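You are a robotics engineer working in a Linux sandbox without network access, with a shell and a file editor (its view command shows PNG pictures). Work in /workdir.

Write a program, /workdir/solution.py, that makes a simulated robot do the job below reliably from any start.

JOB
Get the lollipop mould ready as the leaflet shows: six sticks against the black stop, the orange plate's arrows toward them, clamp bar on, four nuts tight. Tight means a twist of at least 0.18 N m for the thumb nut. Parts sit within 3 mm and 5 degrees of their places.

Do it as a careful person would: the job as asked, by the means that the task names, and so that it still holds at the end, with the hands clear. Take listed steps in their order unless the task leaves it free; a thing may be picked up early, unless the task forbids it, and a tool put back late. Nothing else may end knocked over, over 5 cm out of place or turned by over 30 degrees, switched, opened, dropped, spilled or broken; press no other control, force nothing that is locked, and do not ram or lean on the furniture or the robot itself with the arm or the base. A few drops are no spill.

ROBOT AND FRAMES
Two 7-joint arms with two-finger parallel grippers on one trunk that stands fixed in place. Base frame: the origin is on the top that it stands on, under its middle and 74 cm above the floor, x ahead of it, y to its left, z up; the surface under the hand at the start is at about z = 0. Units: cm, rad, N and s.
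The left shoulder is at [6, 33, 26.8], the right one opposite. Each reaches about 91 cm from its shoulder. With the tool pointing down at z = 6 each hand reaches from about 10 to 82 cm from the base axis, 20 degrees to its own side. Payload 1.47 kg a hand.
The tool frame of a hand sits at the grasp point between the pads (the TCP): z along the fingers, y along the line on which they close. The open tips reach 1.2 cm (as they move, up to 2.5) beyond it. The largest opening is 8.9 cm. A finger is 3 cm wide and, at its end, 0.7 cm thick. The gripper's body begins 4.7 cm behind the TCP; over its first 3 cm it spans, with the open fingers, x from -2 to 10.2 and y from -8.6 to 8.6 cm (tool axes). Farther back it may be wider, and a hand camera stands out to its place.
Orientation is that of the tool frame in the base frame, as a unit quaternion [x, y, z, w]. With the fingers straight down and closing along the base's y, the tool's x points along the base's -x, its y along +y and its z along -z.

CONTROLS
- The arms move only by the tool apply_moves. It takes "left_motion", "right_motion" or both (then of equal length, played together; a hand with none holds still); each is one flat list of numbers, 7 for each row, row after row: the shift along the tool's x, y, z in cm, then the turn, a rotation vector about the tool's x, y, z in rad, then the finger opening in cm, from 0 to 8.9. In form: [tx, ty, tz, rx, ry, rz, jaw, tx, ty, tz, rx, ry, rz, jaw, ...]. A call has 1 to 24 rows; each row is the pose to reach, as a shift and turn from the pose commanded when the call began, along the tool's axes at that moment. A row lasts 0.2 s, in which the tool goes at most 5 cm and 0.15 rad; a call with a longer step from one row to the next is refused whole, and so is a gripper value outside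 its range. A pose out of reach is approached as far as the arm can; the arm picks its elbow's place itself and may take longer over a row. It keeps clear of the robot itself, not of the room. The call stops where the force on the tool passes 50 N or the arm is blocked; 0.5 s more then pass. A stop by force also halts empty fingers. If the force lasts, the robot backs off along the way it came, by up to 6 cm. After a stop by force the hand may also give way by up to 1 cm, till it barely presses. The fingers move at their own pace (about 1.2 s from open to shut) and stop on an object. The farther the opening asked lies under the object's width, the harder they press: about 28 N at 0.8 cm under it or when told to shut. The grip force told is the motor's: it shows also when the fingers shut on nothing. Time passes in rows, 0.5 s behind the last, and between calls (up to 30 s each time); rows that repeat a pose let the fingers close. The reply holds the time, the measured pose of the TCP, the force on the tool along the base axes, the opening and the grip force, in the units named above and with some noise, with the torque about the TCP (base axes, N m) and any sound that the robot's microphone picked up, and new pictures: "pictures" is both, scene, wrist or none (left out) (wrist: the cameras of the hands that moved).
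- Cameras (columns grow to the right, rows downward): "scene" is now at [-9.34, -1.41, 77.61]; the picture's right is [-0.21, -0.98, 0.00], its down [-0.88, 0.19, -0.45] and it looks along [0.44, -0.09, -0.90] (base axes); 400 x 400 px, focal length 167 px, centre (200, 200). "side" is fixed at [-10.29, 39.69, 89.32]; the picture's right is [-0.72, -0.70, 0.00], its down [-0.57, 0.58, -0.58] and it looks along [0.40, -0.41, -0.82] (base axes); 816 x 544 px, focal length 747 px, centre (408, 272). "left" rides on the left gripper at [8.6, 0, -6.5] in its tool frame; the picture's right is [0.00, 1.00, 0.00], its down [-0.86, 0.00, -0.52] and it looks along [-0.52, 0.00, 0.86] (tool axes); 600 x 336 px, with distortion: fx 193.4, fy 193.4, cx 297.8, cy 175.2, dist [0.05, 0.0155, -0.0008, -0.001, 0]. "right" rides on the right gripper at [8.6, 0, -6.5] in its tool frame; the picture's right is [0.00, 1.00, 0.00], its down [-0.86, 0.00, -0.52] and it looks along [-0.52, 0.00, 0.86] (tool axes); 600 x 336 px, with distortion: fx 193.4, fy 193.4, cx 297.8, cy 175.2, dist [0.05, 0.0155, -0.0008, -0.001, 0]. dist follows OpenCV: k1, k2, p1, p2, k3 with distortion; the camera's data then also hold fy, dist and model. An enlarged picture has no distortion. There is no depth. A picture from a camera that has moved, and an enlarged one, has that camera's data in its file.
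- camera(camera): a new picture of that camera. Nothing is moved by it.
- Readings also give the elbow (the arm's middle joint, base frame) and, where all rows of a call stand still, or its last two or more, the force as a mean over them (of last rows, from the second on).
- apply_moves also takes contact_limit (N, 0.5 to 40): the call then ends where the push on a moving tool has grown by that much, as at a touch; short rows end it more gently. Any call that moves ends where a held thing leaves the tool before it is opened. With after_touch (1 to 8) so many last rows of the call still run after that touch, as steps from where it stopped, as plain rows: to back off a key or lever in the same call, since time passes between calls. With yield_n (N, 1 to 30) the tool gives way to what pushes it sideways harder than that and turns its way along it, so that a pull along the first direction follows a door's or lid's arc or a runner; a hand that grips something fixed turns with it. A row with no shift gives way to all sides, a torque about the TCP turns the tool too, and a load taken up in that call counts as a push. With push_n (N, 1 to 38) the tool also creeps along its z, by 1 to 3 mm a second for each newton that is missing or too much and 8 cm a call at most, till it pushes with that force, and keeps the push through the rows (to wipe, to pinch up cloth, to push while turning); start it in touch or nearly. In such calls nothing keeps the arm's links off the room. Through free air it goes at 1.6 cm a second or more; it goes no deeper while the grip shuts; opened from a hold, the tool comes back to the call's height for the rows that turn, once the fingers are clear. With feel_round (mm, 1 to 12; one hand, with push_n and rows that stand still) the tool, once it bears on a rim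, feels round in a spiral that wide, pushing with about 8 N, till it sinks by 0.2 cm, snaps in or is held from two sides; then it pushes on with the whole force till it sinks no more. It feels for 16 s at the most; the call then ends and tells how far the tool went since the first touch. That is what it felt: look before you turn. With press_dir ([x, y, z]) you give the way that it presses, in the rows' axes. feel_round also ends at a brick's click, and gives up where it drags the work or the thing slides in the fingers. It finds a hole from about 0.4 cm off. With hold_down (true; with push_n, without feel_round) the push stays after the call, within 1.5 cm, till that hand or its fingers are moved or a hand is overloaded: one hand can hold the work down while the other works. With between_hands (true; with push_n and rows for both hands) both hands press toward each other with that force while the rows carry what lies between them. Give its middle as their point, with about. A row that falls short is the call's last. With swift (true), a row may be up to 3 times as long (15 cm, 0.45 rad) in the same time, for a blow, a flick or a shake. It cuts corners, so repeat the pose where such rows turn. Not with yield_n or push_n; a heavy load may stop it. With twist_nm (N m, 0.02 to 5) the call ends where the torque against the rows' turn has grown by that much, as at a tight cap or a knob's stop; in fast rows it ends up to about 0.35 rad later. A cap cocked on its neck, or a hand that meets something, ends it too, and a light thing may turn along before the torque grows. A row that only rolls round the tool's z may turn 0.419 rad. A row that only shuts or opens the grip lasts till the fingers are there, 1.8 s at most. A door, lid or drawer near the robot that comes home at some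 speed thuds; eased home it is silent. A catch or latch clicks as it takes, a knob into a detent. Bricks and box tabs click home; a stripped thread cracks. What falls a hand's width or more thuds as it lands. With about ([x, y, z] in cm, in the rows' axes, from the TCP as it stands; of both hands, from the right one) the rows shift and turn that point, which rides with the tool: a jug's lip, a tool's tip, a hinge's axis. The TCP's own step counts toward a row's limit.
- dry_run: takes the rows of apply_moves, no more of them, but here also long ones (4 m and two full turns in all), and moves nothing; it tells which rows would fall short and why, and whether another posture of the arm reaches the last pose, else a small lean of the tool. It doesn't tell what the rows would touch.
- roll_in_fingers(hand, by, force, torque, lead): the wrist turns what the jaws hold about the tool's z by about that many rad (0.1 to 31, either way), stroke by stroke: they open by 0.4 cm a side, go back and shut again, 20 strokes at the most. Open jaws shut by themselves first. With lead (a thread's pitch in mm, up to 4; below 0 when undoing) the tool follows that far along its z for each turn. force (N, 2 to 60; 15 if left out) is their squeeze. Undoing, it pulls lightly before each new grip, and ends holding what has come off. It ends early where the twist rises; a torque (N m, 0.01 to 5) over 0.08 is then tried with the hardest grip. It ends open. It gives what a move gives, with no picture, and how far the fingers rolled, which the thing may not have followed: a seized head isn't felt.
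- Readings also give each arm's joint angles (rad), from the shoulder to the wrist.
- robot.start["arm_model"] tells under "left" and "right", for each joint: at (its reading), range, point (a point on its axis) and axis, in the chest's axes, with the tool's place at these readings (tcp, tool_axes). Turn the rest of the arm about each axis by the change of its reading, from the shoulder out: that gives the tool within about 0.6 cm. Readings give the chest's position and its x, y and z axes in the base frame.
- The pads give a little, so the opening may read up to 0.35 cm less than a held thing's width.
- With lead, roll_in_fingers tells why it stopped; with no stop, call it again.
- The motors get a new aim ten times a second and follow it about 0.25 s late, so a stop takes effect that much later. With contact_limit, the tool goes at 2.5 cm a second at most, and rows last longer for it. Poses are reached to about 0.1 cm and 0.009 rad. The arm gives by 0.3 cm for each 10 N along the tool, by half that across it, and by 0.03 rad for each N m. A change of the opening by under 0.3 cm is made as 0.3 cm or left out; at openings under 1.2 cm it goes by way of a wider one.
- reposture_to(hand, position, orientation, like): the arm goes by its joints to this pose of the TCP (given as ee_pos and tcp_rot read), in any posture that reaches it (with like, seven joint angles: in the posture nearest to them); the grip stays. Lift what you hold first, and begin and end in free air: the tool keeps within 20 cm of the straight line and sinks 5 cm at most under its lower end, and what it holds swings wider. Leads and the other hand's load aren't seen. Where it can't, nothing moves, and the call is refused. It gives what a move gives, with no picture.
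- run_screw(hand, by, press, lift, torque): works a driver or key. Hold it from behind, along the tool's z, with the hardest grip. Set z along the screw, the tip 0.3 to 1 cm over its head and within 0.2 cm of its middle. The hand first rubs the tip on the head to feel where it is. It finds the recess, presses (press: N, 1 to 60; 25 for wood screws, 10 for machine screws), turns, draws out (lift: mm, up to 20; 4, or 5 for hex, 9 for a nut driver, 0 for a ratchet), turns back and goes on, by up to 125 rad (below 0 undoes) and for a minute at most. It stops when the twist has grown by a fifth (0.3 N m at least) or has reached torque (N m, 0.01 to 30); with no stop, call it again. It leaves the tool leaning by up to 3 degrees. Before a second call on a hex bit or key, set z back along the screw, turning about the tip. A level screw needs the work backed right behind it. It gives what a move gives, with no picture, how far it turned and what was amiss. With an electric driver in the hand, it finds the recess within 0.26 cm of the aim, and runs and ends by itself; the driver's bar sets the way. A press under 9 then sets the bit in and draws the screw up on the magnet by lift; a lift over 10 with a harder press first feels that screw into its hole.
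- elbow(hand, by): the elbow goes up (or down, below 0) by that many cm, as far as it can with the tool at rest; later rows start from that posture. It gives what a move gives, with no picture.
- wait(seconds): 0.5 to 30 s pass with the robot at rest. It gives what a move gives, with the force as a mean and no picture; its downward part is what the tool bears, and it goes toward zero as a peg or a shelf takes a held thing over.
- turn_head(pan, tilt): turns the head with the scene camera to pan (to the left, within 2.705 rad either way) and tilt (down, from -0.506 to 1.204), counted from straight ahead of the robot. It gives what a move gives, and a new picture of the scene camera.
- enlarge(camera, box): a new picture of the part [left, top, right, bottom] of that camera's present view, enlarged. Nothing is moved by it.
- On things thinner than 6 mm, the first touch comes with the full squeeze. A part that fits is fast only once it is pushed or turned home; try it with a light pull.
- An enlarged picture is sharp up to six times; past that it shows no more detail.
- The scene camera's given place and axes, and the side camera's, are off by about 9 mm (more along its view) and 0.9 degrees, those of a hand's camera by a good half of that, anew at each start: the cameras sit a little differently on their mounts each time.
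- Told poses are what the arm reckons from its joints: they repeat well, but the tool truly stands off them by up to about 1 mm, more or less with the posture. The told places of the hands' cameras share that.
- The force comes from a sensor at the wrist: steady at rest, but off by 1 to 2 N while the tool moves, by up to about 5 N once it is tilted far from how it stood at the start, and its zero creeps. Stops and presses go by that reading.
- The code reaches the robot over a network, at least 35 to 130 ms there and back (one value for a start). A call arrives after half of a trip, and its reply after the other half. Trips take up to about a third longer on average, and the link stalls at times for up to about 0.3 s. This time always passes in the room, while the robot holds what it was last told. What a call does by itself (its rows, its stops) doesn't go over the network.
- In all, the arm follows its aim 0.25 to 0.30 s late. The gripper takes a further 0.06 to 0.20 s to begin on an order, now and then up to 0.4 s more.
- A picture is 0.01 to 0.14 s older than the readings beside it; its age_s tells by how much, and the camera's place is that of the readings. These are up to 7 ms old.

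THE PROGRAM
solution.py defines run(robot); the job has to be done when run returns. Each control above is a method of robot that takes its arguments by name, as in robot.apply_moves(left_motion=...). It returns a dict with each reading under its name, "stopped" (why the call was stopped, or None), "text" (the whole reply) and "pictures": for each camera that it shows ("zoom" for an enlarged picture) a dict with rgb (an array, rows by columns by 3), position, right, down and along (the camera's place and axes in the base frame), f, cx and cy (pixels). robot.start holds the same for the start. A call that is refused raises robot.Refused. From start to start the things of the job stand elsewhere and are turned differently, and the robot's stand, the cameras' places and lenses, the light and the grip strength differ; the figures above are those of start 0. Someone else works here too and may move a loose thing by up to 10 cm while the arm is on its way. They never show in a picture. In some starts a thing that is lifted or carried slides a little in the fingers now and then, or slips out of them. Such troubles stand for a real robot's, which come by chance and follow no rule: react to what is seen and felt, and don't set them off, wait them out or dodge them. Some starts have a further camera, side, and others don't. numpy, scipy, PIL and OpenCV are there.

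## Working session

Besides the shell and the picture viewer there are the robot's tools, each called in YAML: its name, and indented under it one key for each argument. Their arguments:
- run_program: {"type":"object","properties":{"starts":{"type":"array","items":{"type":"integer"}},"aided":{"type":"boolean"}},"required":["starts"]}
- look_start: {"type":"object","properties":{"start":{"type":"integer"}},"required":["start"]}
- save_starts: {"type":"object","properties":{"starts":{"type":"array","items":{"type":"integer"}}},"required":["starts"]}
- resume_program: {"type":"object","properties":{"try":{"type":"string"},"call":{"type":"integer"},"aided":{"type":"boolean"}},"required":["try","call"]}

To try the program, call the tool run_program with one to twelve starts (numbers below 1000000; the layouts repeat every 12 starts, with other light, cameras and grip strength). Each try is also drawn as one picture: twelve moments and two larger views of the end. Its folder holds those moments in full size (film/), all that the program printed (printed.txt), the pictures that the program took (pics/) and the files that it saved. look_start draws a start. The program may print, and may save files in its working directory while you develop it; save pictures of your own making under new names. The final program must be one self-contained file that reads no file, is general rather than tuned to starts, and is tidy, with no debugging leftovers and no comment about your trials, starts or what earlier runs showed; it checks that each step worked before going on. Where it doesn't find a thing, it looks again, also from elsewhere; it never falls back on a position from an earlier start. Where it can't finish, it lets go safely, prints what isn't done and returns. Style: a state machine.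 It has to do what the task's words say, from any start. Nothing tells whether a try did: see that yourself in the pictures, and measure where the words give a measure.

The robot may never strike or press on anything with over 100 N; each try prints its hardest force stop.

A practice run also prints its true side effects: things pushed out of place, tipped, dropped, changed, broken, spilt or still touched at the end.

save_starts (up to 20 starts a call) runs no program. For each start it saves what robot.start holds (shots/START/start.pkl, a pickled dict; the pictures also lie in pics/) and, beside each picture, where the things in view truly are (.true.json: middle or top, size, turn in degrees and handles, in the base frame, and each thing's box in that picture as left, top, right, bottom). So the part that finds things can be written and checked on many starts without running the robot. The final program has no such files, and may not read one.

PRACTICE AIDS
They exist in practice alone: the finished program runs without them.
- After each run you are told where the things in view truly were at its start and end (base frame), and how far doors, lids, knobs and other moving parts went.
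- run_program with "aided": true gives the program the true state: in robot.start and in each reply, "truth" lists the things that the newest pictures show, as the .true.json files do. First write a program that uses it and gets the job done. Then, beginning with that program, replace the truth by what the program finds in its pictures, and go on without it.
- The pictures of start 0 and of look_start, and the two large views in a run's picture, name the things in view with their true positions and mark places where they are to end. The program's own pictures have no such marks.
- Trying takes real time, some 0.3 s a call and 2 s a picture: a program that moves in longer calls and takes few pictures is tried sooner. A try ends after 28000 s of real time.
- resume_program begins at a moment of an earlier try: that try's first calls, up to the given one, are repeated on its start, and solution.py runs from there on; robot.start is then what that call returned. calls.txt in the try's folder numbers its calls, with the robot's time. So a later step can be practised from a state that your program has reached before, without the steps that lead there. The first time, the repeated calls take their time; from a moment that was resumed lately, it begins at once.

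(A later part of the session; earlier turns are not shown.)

View /workdir/dev/m1.png

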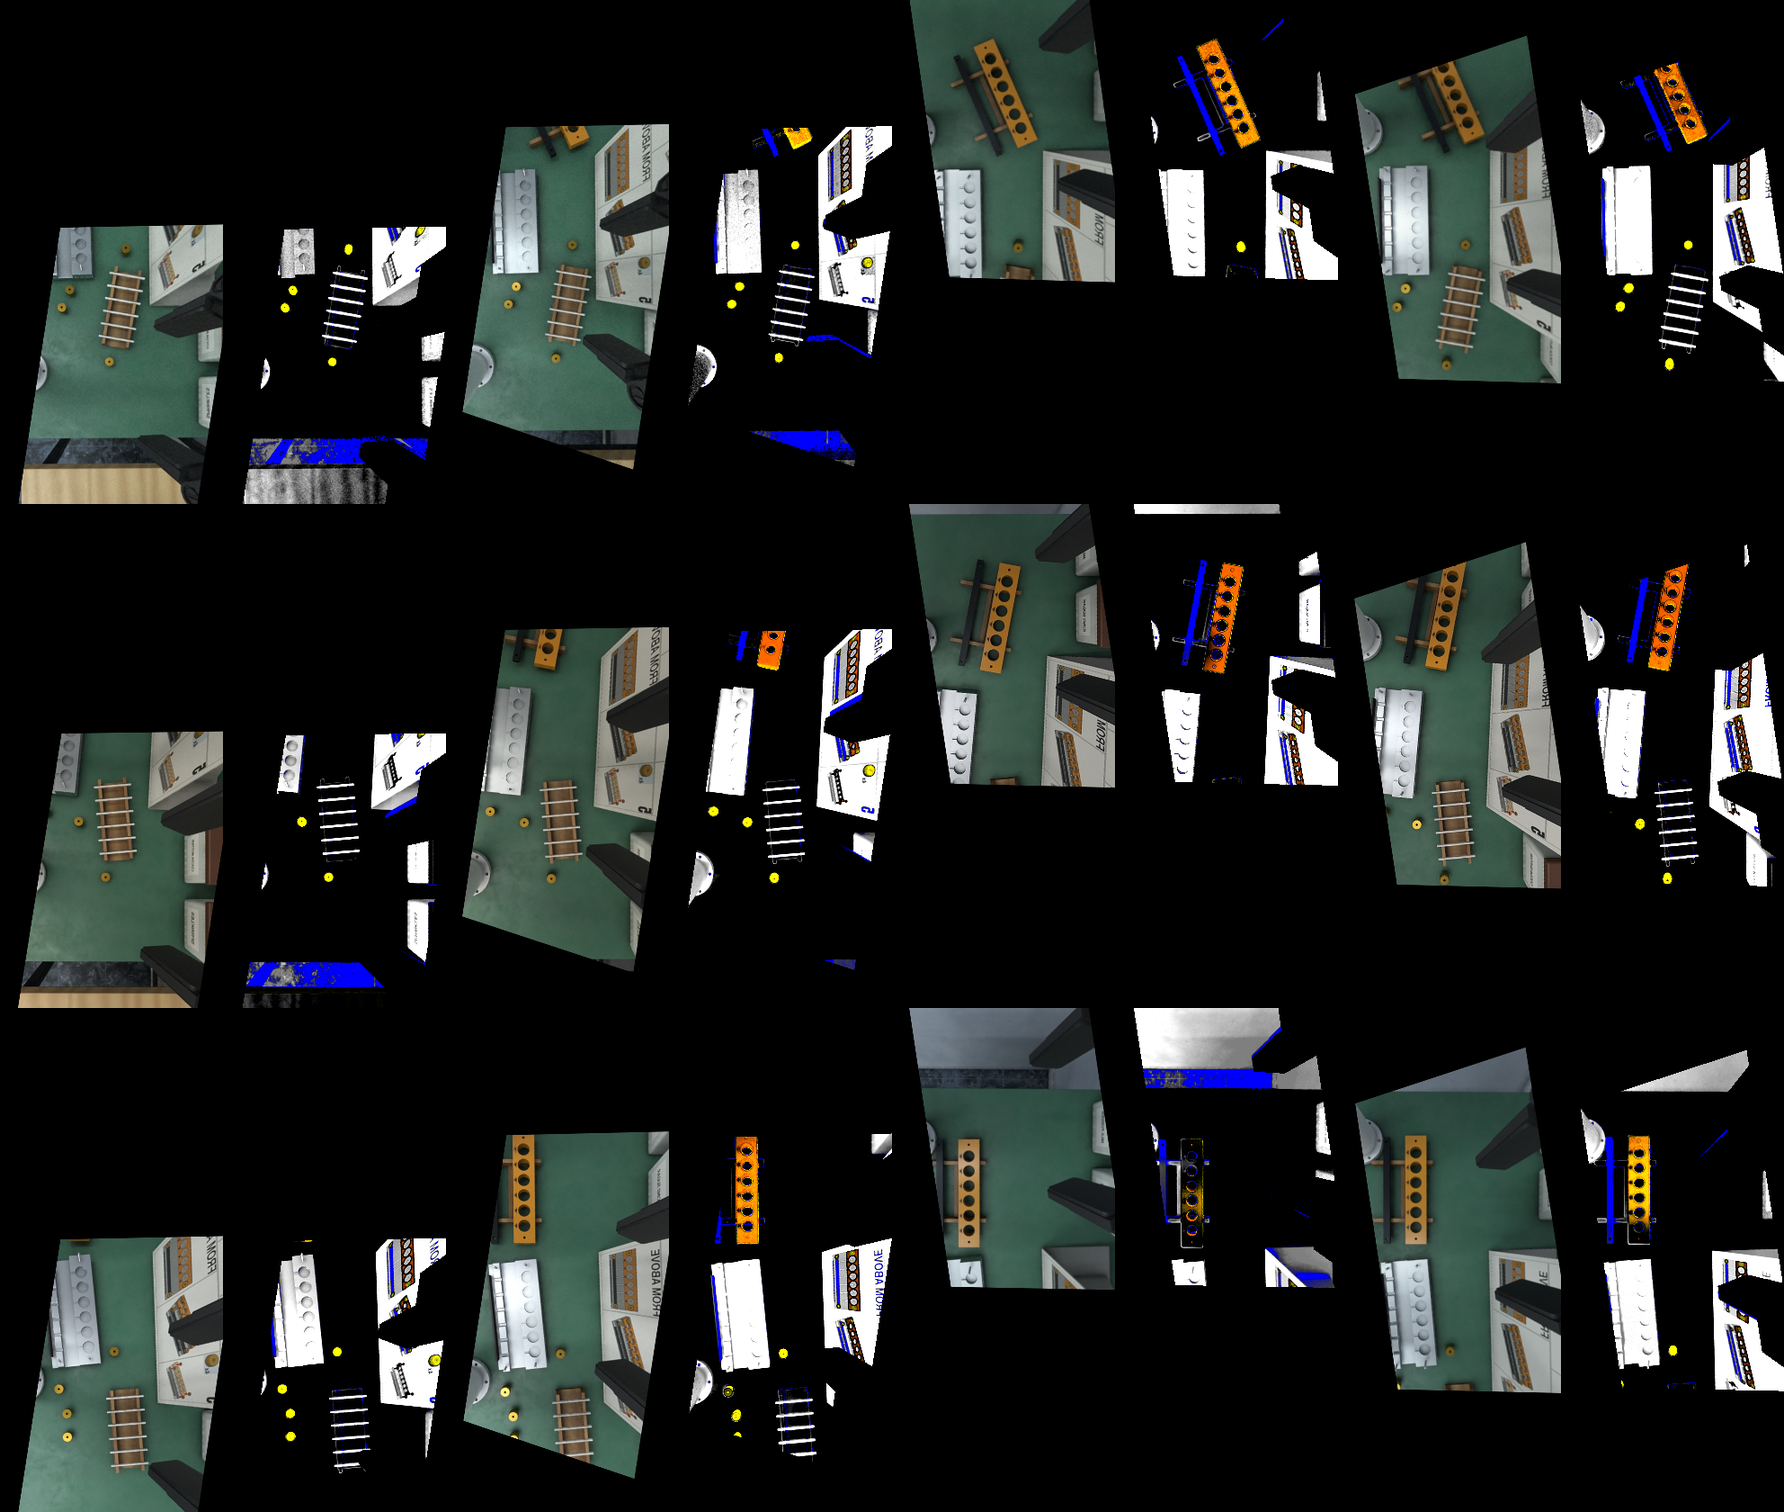

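```bash
cd /workdir && ls src dev && cat src/a_geometry.py src/b_kinematics.py
```

```text
dev:
b0.png
b1.png
b2.png
efit.py
fit0.py
fit1.pkl
fit1.py
fit2.pkl
fit2.py
grid.py
hooks.py
kin0.py
kin1.py
lib.py
m1.png
m2.png
m3.png
main.py
mk.sh
mont.py
ortho.py
scenes.png
showlog.py
summ.py
t_collect.py
truths.py
v1.py
xlib.py

src:
a_geometry.py
b_kinematics.py
c_vision.py
d_parts.py
e_arm.py
"""Gets the lollipop mould ready: six sticks, the orange plate, the clamp bar, four tight nuts.

Lengths are in cm and angles in rad.  A pose is a 4 x 4 matrix in the robot's base frame.
"""
import cv2
import numpy as np
from scipy.ndimage import gaussian_filter1d, map_coordinates, maximum_filter1d
from scipy.spatial.transform import Rotation


class Trouble(Exception):
    """A step did not work out."""


# ------------------------------------------------------------------------------------ geometry

def pose(place=(0, 0, 0), turn=(0, 0, 0)):
    matrix = np.eye(4)
    matrix[:3, :3] = cv2.Rodrigues(np.array(turn, float))[0]
    matrix[:3, 3] = place
    return matrix


def flat(place, yaw):
    return pose(place, (0, 0, yaw))


def shifted(matrix, by):
    return pose(by) @ matrix


def raised(matrix, by):
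    return shifted(matrix, (0, 0, by))


def inverse(matrix):
    return np.linalg.inv(matrix)


def apply(matrix, points):
    return np.asarray(points, float) @ matrix[:3, :3].T + matrix[:3, 3]


def turn_of(matrix):
    return Rotation.from_matrix(matrix[..., :3, :3]).as_rotvec()


def yaw_of(matrix):
    """The heading of a pose, taken from its y axis."""
    return np.arctan2(-matrix[0, 1], matrix[1, 1])


def gap(a, b):
    return np.linalg.norm(a[:3, 3] - b[:3, 3])


def wrap(angle):
    return (angle + np.pi) % (2 * np.pi) - np.pi


def unit(vectors):
    return vectors / (np.linalg.norm(vectors, axis=-1, keepdims=True) + 1e-12)


def downward(place, yaw, lean=0.0):
    """A tool pose with the fingers down, leaning about the line on which they close."""
    return flat(place, yaw) @ pose(turn=(0, np.pi + lean, 0))


def lean_of(tool):
    level = flat((0, 0, 0), -yaw_of(tool)) @ tool
    return np.arctan2(-level[0, 2], -level[2, 2])


def segment_distance(points, a, b):
    along = b - a
    share = np.sum((points - a) * along, -1) / np.sum(along * along, -1)
    return np.linalg.norm(points - a - np.clip(share, 0, 1)[..., None] * along, axis=-1)

# ---------------------------------------------------------------------------------- kinematics

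# Balls (x, y, z, radius in the tool frame) that cover the hand, its camera and the wrist.
HAND_BALLS = np.array([[8.6, 0, -7.4, 2.9], [5, 0, -12, 2.5], [0, 3.5, -5, 3], [0, -3.5, -5, 3],
                       [0, 2, -9, 3.8], [0, -2, -9, 3.8], [0, 0, -14, 4.2], [0, 0, -19, 4.2],
                       [0, 0, -25, 4.8]])
NEAR_ZONE = 40.0        # Tall things stand farther out than this, and farther than the work.
MAST = [((0, 0, 0), (0, 0, 8), 6.0), ((0, 0, 10), (-11, 0, 78), 3.5)]


class Chain:
    """The joints of one arm; every method takes many postures at once."""

    def __init__(self, model, chest):
        self.zero = np.array(model["at"])
        self.axes = unit(np.array(model["axis"]))
        self.points = np.array(model["point"]) + chest
        self.tool = pose(np.array(model["tcp"]) + chest,
                         turn_of(np.array(model["tool_axes"]).T))
        self.low, self.high = np.array(model["range"]).T
        self.shoulder = self.points[0]
        self.sense = self.axes[0, 2]

    def forward(self, q):
        """The joints' axes, points on them, and the tool's pose."""
        frame = np.tile(np.eye(4), (len(q), 1, 1))
        step = frame.copy()
        axes, points = [], []
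        for axis, point, angle in zip(self.axes, self.points, (q - self.zero).T):
            axes.append(frame[:, :3, :3] @ axis)
            points.append(frame[:, :3, :3] @ point + frame[:, :3, 3])
            step[:, :3, :3] = Rotation.from_rotvec(angle[:, None] * axis).as_matrix()
            step[:, :3, 3] = point - step[:, :3, :3] @ point
            frame = frame @ step
        return np.stack(axes, 1), np.stack(points, 1), frame @ self.tool

    def solve(self, goals, q, rounds=30):
        """Postures near q that put the tool at the goals, and which of them really do."""
        for _ in range(rounds):
            axes, points, tools = self.forward(q)
            error = np.c_[(goals - tools)[:, :3, 3] / 30,
                          turn_of(goals[:, :3, :3] @ tools[:, :3, :3].transpose(0, 2, 1))]
            levers = np.cross(axes, tools[:, None, :3, 3] - points) / 30
            columns = np.concatenate([levers, axes], -1)
            ease = 0.5 * (np.clip(q, self.low + 0.3, self.high - 0.3) - q)
            wanted = error - np.einsum("nji,nj->ni", columns, ease)
            gram = columns.transpose(0, 2, 1) @ columns + 1e-4 * np.eye(6)
            change = ease + (columns @ np.linalg.solve(gram, wanted[..., None]))[..., 0]
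            q = q + change / np.maximum(1, np.abs(change).max(1, keepdims=True) / 0.4)
        return q, np.linalg.norm(error, axis=1) < 0.005

    def bearing(self, place):
        return np.arctan2(place[1] - self.shoulder[1], place[0] - self.shoulder[0])

    def seed(self, goal, swing):
        """A rough posture for the goal, with the elbow swung to one side."""
        bearing = self.bearing(goal[:3, 3])
        roll = wrap(np.pi - self.sense * (yaw_of(goal) - bearing))
        return [self.sense * bearing - swing, -0.3, swing, 2.3, 0, 1.0, roll]

    def links(self, q):
        """Capsules (end, end, radius) that cover the arm in one posture."""
        _, points, tools = self.forward(q[None])
        shoulder, elbow, wrist = points[0, [0, 3, 4]]
        return [(shoulder * (1, 1, 0), shoulder, 5.0), (shoulder, elbow, 6.0), (elbow, wrist, 6.0),
                (wrist, tools[0, :3, 3], 8.0)]

    def clearance(self, q, capsules):
        """How far hand and forearm stay from the capsules, their own trunk and the back row."""
        _, points, tools = self.forward(q)
        hand = np.einsum("nij,kj->nki", tools[:, :3, :3], HAND_BALLS[:, :3]) + tools[:, None, :3, 3]
        elbow, wrist = points[:, 3:4], points[:, 4:5]
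        balls = np.concatenate([hand, wrist, (elbow + wrist) / 2, elbow], 1)
        radii = np.r_[HAND_BALLS[:, 3], 5.0, 6.0, 7.0]
        gaps = [segment_distance(balls, np.array(a, float), np.array(b, float)) - radius - radii
                for a, b, radius in capsules]
        for a, b in (self.shoulder * (1, 1, 0), self.shoulder), (self.shoulder, points[:, 2:3]):
            gaps.append(segment_distance(balls[:, :-2], a, b) - 5.0 - radii[:-2])
        limit = np.maximum(NEAR_ZONE, tools[:, :1, 3] + 5) + 0.45 * balls[..., 2]
        return np.concatenate(gaps + [limit - balls[..., 0] - radii], 1).min(1)

    def slack(self, q):
        return np.minimum(q - self.low, self.high - q).min(1)
```

```bash
cd /workdir && cat src/c_vision.py src/d_parts.py
```

```text
# -------------------------------------------------------------------------------------- vision

def told_camera(picture):
    axes = np.array([picture["right"], picture["down"], picture["along"]]).T
    return pose(picture["position"], turn_of(axes))


def fingertip(opening):
    """How far the fingertips stand beyond the TCP."""
    return np.interp(opening, [0, 2, 3, 4.5, 6, 7.5, 8.9], [2.45, 2.54, 2.52, 2.39, 2.14, 1.76, 1.22])


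def ramp(value, zero, one):
    return np.clip((value - zero) / (one - zero), 0, 1)


def sample(image, pixels):
    """The image's colours at an array of pixel places."""
    where = [pixels[..., 1], pixels[..., 0]]
    return np.stack([map_coordinates(image[..., channel], where, order=1, mode="nearest")
                     for channel in range(3)], -1)


def colours(rgb):
    """How much each pixel looks like the table and like each material, from 0 to 1."""
    red, green, blue = np.moveaxis(rgb.astype(np.float32), -1, 0)
    table = ramp((green - red) / (green + 10), 0.07, 0.14) * ramp(green / (blue + 1), 0.92, 1.0)
    level = np.median(green[table > 0.9]) if (table > 0.9).sum() > 200 else np.median(green)
    warm = (red - blue) / (red + blue + 20)
    yellow = (green - blue) / (np.abs(red - blue) + 1)
    neutral = (1 - table) * ramp(warm, 0.22, 0.12)
    return {"pale": neutral * ramp(green / level, 0.6, 0.9),
            "white": neutral * ramp(red / level, 0.9, 1.4),
            "black": neutral * ramp(green / level, 0.75, 0.55),
            "orange": ramp(warm, 0.4, 0.55) * ramp(yellow, 0.75, 0.65),
            "brass": ramp(warm, 0.25, 0.4) * ramp(yellow, 0.56, 0.66)}


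class View:
    """An enlarged picture of a hand's camera, with the tool's pose at that time."""

    def __init__(self, picture, tool, mount, opening):
        self.rgb, self.focal = picture["rgb"], picture["f"]
        self.centre = np.array([picture["cx"], picture["cy"]]) - 0.5
        self.size = np.array(self.rgb.shape[1::-1])
        self.tool, self.mount, self.opening = tool, mount, opening
        self.tone = cv2.GaussianBlur(np.sqrt(self.rgb.astype(np.float32) / 255), (0, 0), 0.8)
        tip, inner = fingertip(opening), opening / 2 - 0.1
        self.screens = [(tool, (-4, -6, -15), (4, 6, -4.3))]
        for side in (-1, 1):
            for thickness, end in ((1.1, tip + 0.1), (3.0, tip - 2.6)):
                y = sorted([side * inner, side * (inner + thickness)])
                self.screens.append((tool, (-1.7, y[0], -5), (1.7, y[1], end)))

    @property
    def camera(self):
        return self.tool @ self.mount

    def project(self, points):
        local = apply(inverse(self.camera), points)
        return self.focal * local[..., :2] / np.maximum(local[..., 2:], 0.1) + self.centre

    def shows(self, points, boxes=()):
        """Which points lie in the picture, with no finger or box (pose, low, high) before them."""
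        pixels = self.project(points)
        shown = np.all((pixels > 3) & (pixels < self.size - 4), -1)
        for frame, low, high in [*self.screens, *boxes]:
            eye = apply(inverse(frame), self.camera[:3, 3])
            rays = apply(inverse(frame), points) - eye + 1e-9
            a, b = (np.array(low) - eye) / rays, (np.array(high) - eye) / rays
            enter, leave = np.minimum(a, b).max(-1), np.maximum(a, b).min(-1)
            shown &= ~((enter < np.minimum(leave, 0.995) - 0.002) & (leave > 0))
        return shown

    def plan(self, low, high, height, scale):
        """The level patch between two corners seen from straight above, and what of it shows."""
        x, y = (np.arange(a, b, 1 / scale) for a, b in zip(low, high))
        points = np.stack(np.broadcast_arrays(x[None], y[:, None], height), -1)
        pixels = self.project(points).astype(np.float32)
        return cv2.remap(self.rgb, pixels, None, cv2.INTER_LINEAR), self.shows(points), points

    def edge_strength(self, pixels, normals, reach):
        """Contrast across each normal, at every half pixel out to the reach."""
        steps = np.arange(-reach - 0.5, reach + 0.6, 0.5)
        across = pixels[:, None] + steps[None, :, None] * normals[:, None]
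        sideways = normals[:, None, ::-1] * (-1, 1)
        tones = np.mean([sample(self.tone, across + k * sideways) for k in (-1.5, 0, 1.5)], 0)
        return np.linalg.norm(tones[:, 2:] - tones[:, :-2], axis=-1)


def line(a, b, spacing=0.5):
    """Edge samples: rows of a point and the edge's direction there."""
    a, b = np.array(a, float), np.array(b, float)
    count = max(2, round(np.linalg.norm(b - a) / spacing))
    shares = (np.arange(count)[:, None] + 0.5) / count
    return np.c_[a + (b - a) * shares, np.tile(unit(b - a), (count, 1))]


def circle(centre, radius, count, span=np.pi):
    angles = span * (2 * (np.arange(count) + 0.5) / count - 1)
    out = np.c_[np.cos(angles), np.sin(angles), 0 * angles]
    return np.c_[np.array(centre) + radius * out, np.cross((0, 0, 1), out)]


def rectangle(x, y, z, spacings=(0.25, 0.6)):
    return np.vstack([line((x[0], end, z), (x[1], end, z), spacings[0]) for end in y]
                     + [line((side, y[0], z), (side, y[1], z), spacings[1]) for side in x])


class Shape:
    """What a rigid thing looks like: fixed edges, round rods, and boxes that hide things."""

    def __init__(self, edges, rods=(), boxes=()):
        self.edges, self.rods, self.boxes = np.vstack(edges), rods, boxes

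    def outline(self, eye):
        """The edges, with the rods' outlines as they are seen from the eye."""
        rows = [self.edges]
        for axis, radius in self.rods:
            side = np.cross(axis[:, 3:], eye - axis[:, :3])
            lift = radius / np.linalg.norm(side, axis=1, keepdims=True)
            toward = np.cross(unit(side), axis[:, 3:])
            rows += [np.c_[axis[:, :3] + radius * (lift * toward + sign * np.sqrt(1 - lift ** 2)
                                                   * unit(side)), axis[:, 3:]] for sign in (-1, 1)]
        return np.vstack(rows)

    def solid(self, place):
        return [(place, low, high) for low, high in self.boxes]


class Fit:
    """Moves a shape, within a spread of its guessed pose, onto the edges in some views.

    A spread gives the doubt in x, y, z and in the turns about them, in the shape's own axes.
    With a mount spread, the camera's place on the hand is adjusted too.
    """

    def __init__(self, shape, guess, spread, views, hidden_by=(), mount_spread=(0,) * 6):
        self.shape, self.views, self.hidden_by = shape, views, list(hidden_by)
        self.guess, self.first_mount = guess, views[0].mount.copy()
        self.spread = np.r_[spread, mount_spread] + 1e-6
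        self.change = np.zeros(12)
        self.place, self.support, self.seen = guess, 0.0, 0
        self.doubt = self.spread.copy()
        if len(self.probe(1)[0]) < 8:
            return
        for share in (1, 0.5, 0.25):
            self.search(share)
        for reach in (4, 3, 2, 2):
            self.polish(reach)

    def move(self, change):
        self.change = change
        self.place = self.guess @ pose(change[:3], change[3:6])
        if self.spread[6:].max() > 1e-5:
            for view in self.views:
                view.mount = self.first_mount @ pose(change[6:9], change[9:])

    def probe(self, reach=None, share=1):
        """For each visible edge sample: the contrast across it, and how a change would shift it."""
        found = []
        for view in self.views:
            relative = inverse(view.camera) @ self.place
            rows = self.shape.outline(inverse(relative)[:3, 3])
            boxes = self.shape.solid(self.place) + self.hidden_by
            rows = rows[view.shows(apply(self.place, rows[:, :3]), boxes)]
            points = apply(relative, rows[:, :3])
            plane = np.cross(points, rows[:, 3:] @ relative[:3, :3].T)
            plane /= np.linalg.norm(plane[:, :2], axis=1, keepdims=True)
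            slope = view.focal * plane / points[:, 2:]
            own = slope @ relative[:3, :3]
            shifts = np.c_[own, np.cross(rows[:, :3], own), -slope, -np.cross(points, slope)]
            found.append((view, view.project(apply(self.place, rows[:, :3])), plane[:, :2], shifts))
        shifts = np.vstack([entry[3] for entry in found])
        if reach is None:
            sway = np.linalg.norm(shifts * self.spread * share, axis=1)
            reach = int(np.clip(1.3 * np.percentile(np.r_[sway, 0], 90), 2, 60))
        return np.vstack([view.edge_strength(pixels, normals, reach)
                          for view, pixels, normals, _ in found]), shifts, reach

    def search(self, share):
        """Tries many changes at once and keeps the one that puts most samples on edges."""
        strength, shifts, reach = self.probe(share=share)
        if reach <= 2 or len(strength) < 8:
            return
        merit = maximum_filter1d(strength / (strength + 0.04), 1 + 2 * (reach // 5), axis=1)
        merit = gaussian_filter1d(merit, 1 + reach / 6, axis=1)
        tries = np.random.default_rng(0).uniform(-1, 1, (3000, 12)) * self.spread * share
        tries[0] = 0
        columns = np.clip(np.rint(2 * (tries @ shifts.T + reach)), 0, 4 * reach).astype(int)
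        totals = merit[np.arange(len(merit)), columns].mean(1)
        self.move(self.change + tries[np.argmax(totals)])

    def polish(self, reach):
        """Robust least squares on the nearest clear edge of each sample."""
        strength, shifts, _ = self.probe(reach)
        if len(strength) < 8:
            return
        steps = np.linspace(-reach, reach, strength.shape[1])
        best = 1 + np.argmax((strength * np.exp(-0.5 * (steps / reach) ** 2))[:, 1:-1], 1)
        before, peak, after = (strength[np.arange(len(best)), best + k] for k in (-1, 0, 1))
        bend = np.minimum(before - 2 * peak + after, -1e-9)
        offsets = steps[best] + 0.5 * np.clip(0.5 * (before - after) / bend, -1, 1)
        clear = (peak >= np.maximum(before, after)) * ramp(peak, 0.01, 0.025)
        step = np.zeros(12)
        for _ in range(6):
            weights = clear / (1 + ((offsets - shifts @ step) / (reach / 4)) ** 2)
            normal = shifts.T @ (weights[:, None] * shifts) + np.diag(self.spread ** -2)
            step = np.linalg.solve(normal, shifts.T @ (weights * offsets)
                                   - self.change * self.spread ** -2)
        self.move(self.change + step)
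        self.doubt = np.sqrt(np.diag(np.linalg.inv(normal)))
        self.seen = len(strength)
        self.support = np.mean(clear * ramp(np.abs(offsets - shifts @ step), 1.5, 0.7))


def spot(view, part, height, low=(0, -70), high=(62, 70), pale_ground=None):
    """Level poses, best first, at which the view shows a patch of the part's size and colour."""
    width, length = part.size
    scale = 4 if max(part.size) > 20 else 8
    rgb, shown, points = view.plan(low, high, height + part.top, scale)
    looks = colours(rgb)
    inside = (looks[part.colour] * shown).astype(np.float32)
    paper = looks["pale"] * (1 if pale_ground is None else ~pale_ground(points))
    around = np.maximum(inside, paper * shown).astype(np.float32)
    half = int(scale * (np.hypot(width, length) / 2 + 1.5))
    grid = np.stack(np.meshgrid(*[np.arange(-half, half + 1) / scale] * 2), -1)
    best, best_yaw = np.zeros(inside.shape), np.zeros(inside.shape)
    for yaw in np.radians(np.arange(-90, 90, 3 if width != length else 180)):
        local = np.abs(grid @ flat((0, 0, 0), yaw)[:2, :2])
        beyond = ((local - (width / 2, length / 2)).max(-1) if width != length
                  else np.linalg.norm(local, axis=-1) - width / 2)
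        core = ramp(beyond, 0.5 / scale, -0.5 / scale)
        ring = (beyond > 0.3) & (beyond < 1.5)
        score = (cv2.filter2D(inside, -1, core / core.sum(), borderType=cv2.BORDER_CONSTANT)
                 - cv2.filter2D(around, -1, ring / ring.sum(), borderType=cv2.BORDER_CONSTANT))
        best_yaw[score > best] = yaw
        best = np.maximum(best, score)
    places = []
    while best.max() > 0.35 and len(places) < 10:
        peak = np.unravel_index(np.argmax(best), best.shape)
        places.append(flat((*points[peak][:2], height), best_yaw[peak]))
        places[-1] = (places[-1], best.max())
        local = np.abs(apply(inverse(places[-1][0]), points)[..., :2])
        best[(local < 0.8 * np.array(part.size) + 0.5).all(-1)] = 0
    return places

# --------------------------------------------------------------------------------------- parts
# Every part has its long axis along y and its origin in the middle of its underside; a stick's
# origin lies on its axis.  In the mould's frame x runs from the black stop to the cavities.

SLOTS = 4.0 * (np.arange(6) - 2.5)
STUDS = [(x, y) for x in (3.9, -3.9) for y in (13.1, -13.1)]
STUD_TOP = 3.9
STOP_FACE = -5.9


class Part(Shape):
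    def __init__(self, name, colour, size, top, edges, rods=(), boxes=()):
        super().__init__(edges, rods, boxes)
        self.name, self.colour, self.size, self.top = name, colour, size, top

    def corners(self, place, spare=0.0):
        x, y = np.array(self.size) / 2 + spare
        return apply(place, [(a, b, c) for a in (-x, x) for b in (-y, y) for c in (0, self.top)])


def mould_part():
    edges = [rectangle((-6.39, -5.95), (-11.48, 11.48), 2.46, (0.15, 0.8)),
             line((6.7, -14.5, 2), (6.7, 14.5, 2), 0.6),
             line((-6.48, -14.4, 1.03), (-6.48, 14.4, 1.03), 0.6)]
    boxes = [((1.1, -14.5, 0), (6.7, 14.5, 2)), ((-6.4, -11.5, 0), (-5.95, 11.5, 2.46))]
    for y in (-1, 1):
        edges += [line((1.1, 14.5 * y, 2), (6.7, 14.5 * y, 2), 0.35),
                  line((-2.4, 14.39 * y, 1.03), (0.5, 14.39 * y, 1.03), 0.3),
                  line((-6.48, 14.39 * y, 1.03), (-5.3, 14.39 * y, 1.03), 0.3)]
    for ends in zip(np.r_[-14.3, SLOTS + 0.495], np.r_[SLOTS - 0.495, 14.3]):
        edges += [rectangle((-4.77, -3.03), ends, 2.28, (0.35, 0.6)),
                  line((1.11, ends[0], 2), (1.11, ends[1], 2), 0.6)]
        boxes.append(((-4.77, ends[0], 0), (-3.03, ends[1], 2.28)))
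    for y in SLOTS:
        edges.append(circle((3.9, y, 2), 1.595, 20, 2.7))
        edges += [line((1.11, y + side, 2), (2.3, y + side, 2), 0.35) for side in (-0.31, 0.31)]
    edges += [circle((x, y, STUD_TOP), 0.19, 8) for x, y in STUDS]
    return Part("mould", "pale", (13.2, 29), 2.0, edges, boxes=boxes)


def strip_part(name, colour, width, thickness, holes):
    x, y = (-width / 2, width / 2), (-14.5, 14.5)
    edges = [rectangle(x, y, thickness, (0.15, 0.6)), rectangle(x, y, 0, (0.3, 0.9))]
    edges += [circle((0, end, thickness), 0.375, 12) for end in (-13.1, 13.1)]
    edges += [circle((0, middle, thickness), 1.6, 20) for middle in holes]
    return Part(name, colour, (width, 29), thickness, edges,
                boxes=[((x[0], y[0], 0), (x[1], y[1], thickness))])


def stick_part():
    upright = pose(turn=(0, -np.pi / 2, np.pi * 0)) 
    cap = circle((0, 0, 0), 0.25, 7, 0.9)
    ends = [np.c_[cap[:, 1], end + cap[:, 2], cap[:, 0], cap[:, 4], cap[:, 5], cap[:, 3]]
            for end in (-5, 5)]
    return Part("stick", "white", (0.5, 10), 0.0, ends, [(line((0, -4.8, 0), (0, 4.8, 0), 0.3), 0.25)])


MOULD = mould_part()
PLATE = strip_part("plate", "orange", 5.6, 1.0, SLOTS)
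BAR = strip_part("clamp bar", "black", 1.8, 0.7, ())
STICK = stick_part()
NUT = Part("nut", "brass", (2.5, 2.5), 1.5, [circle((0, 0, 1.5), 1.2, 40),
                                             circle((0, 0, 1.5), 0.33, 20)])
```

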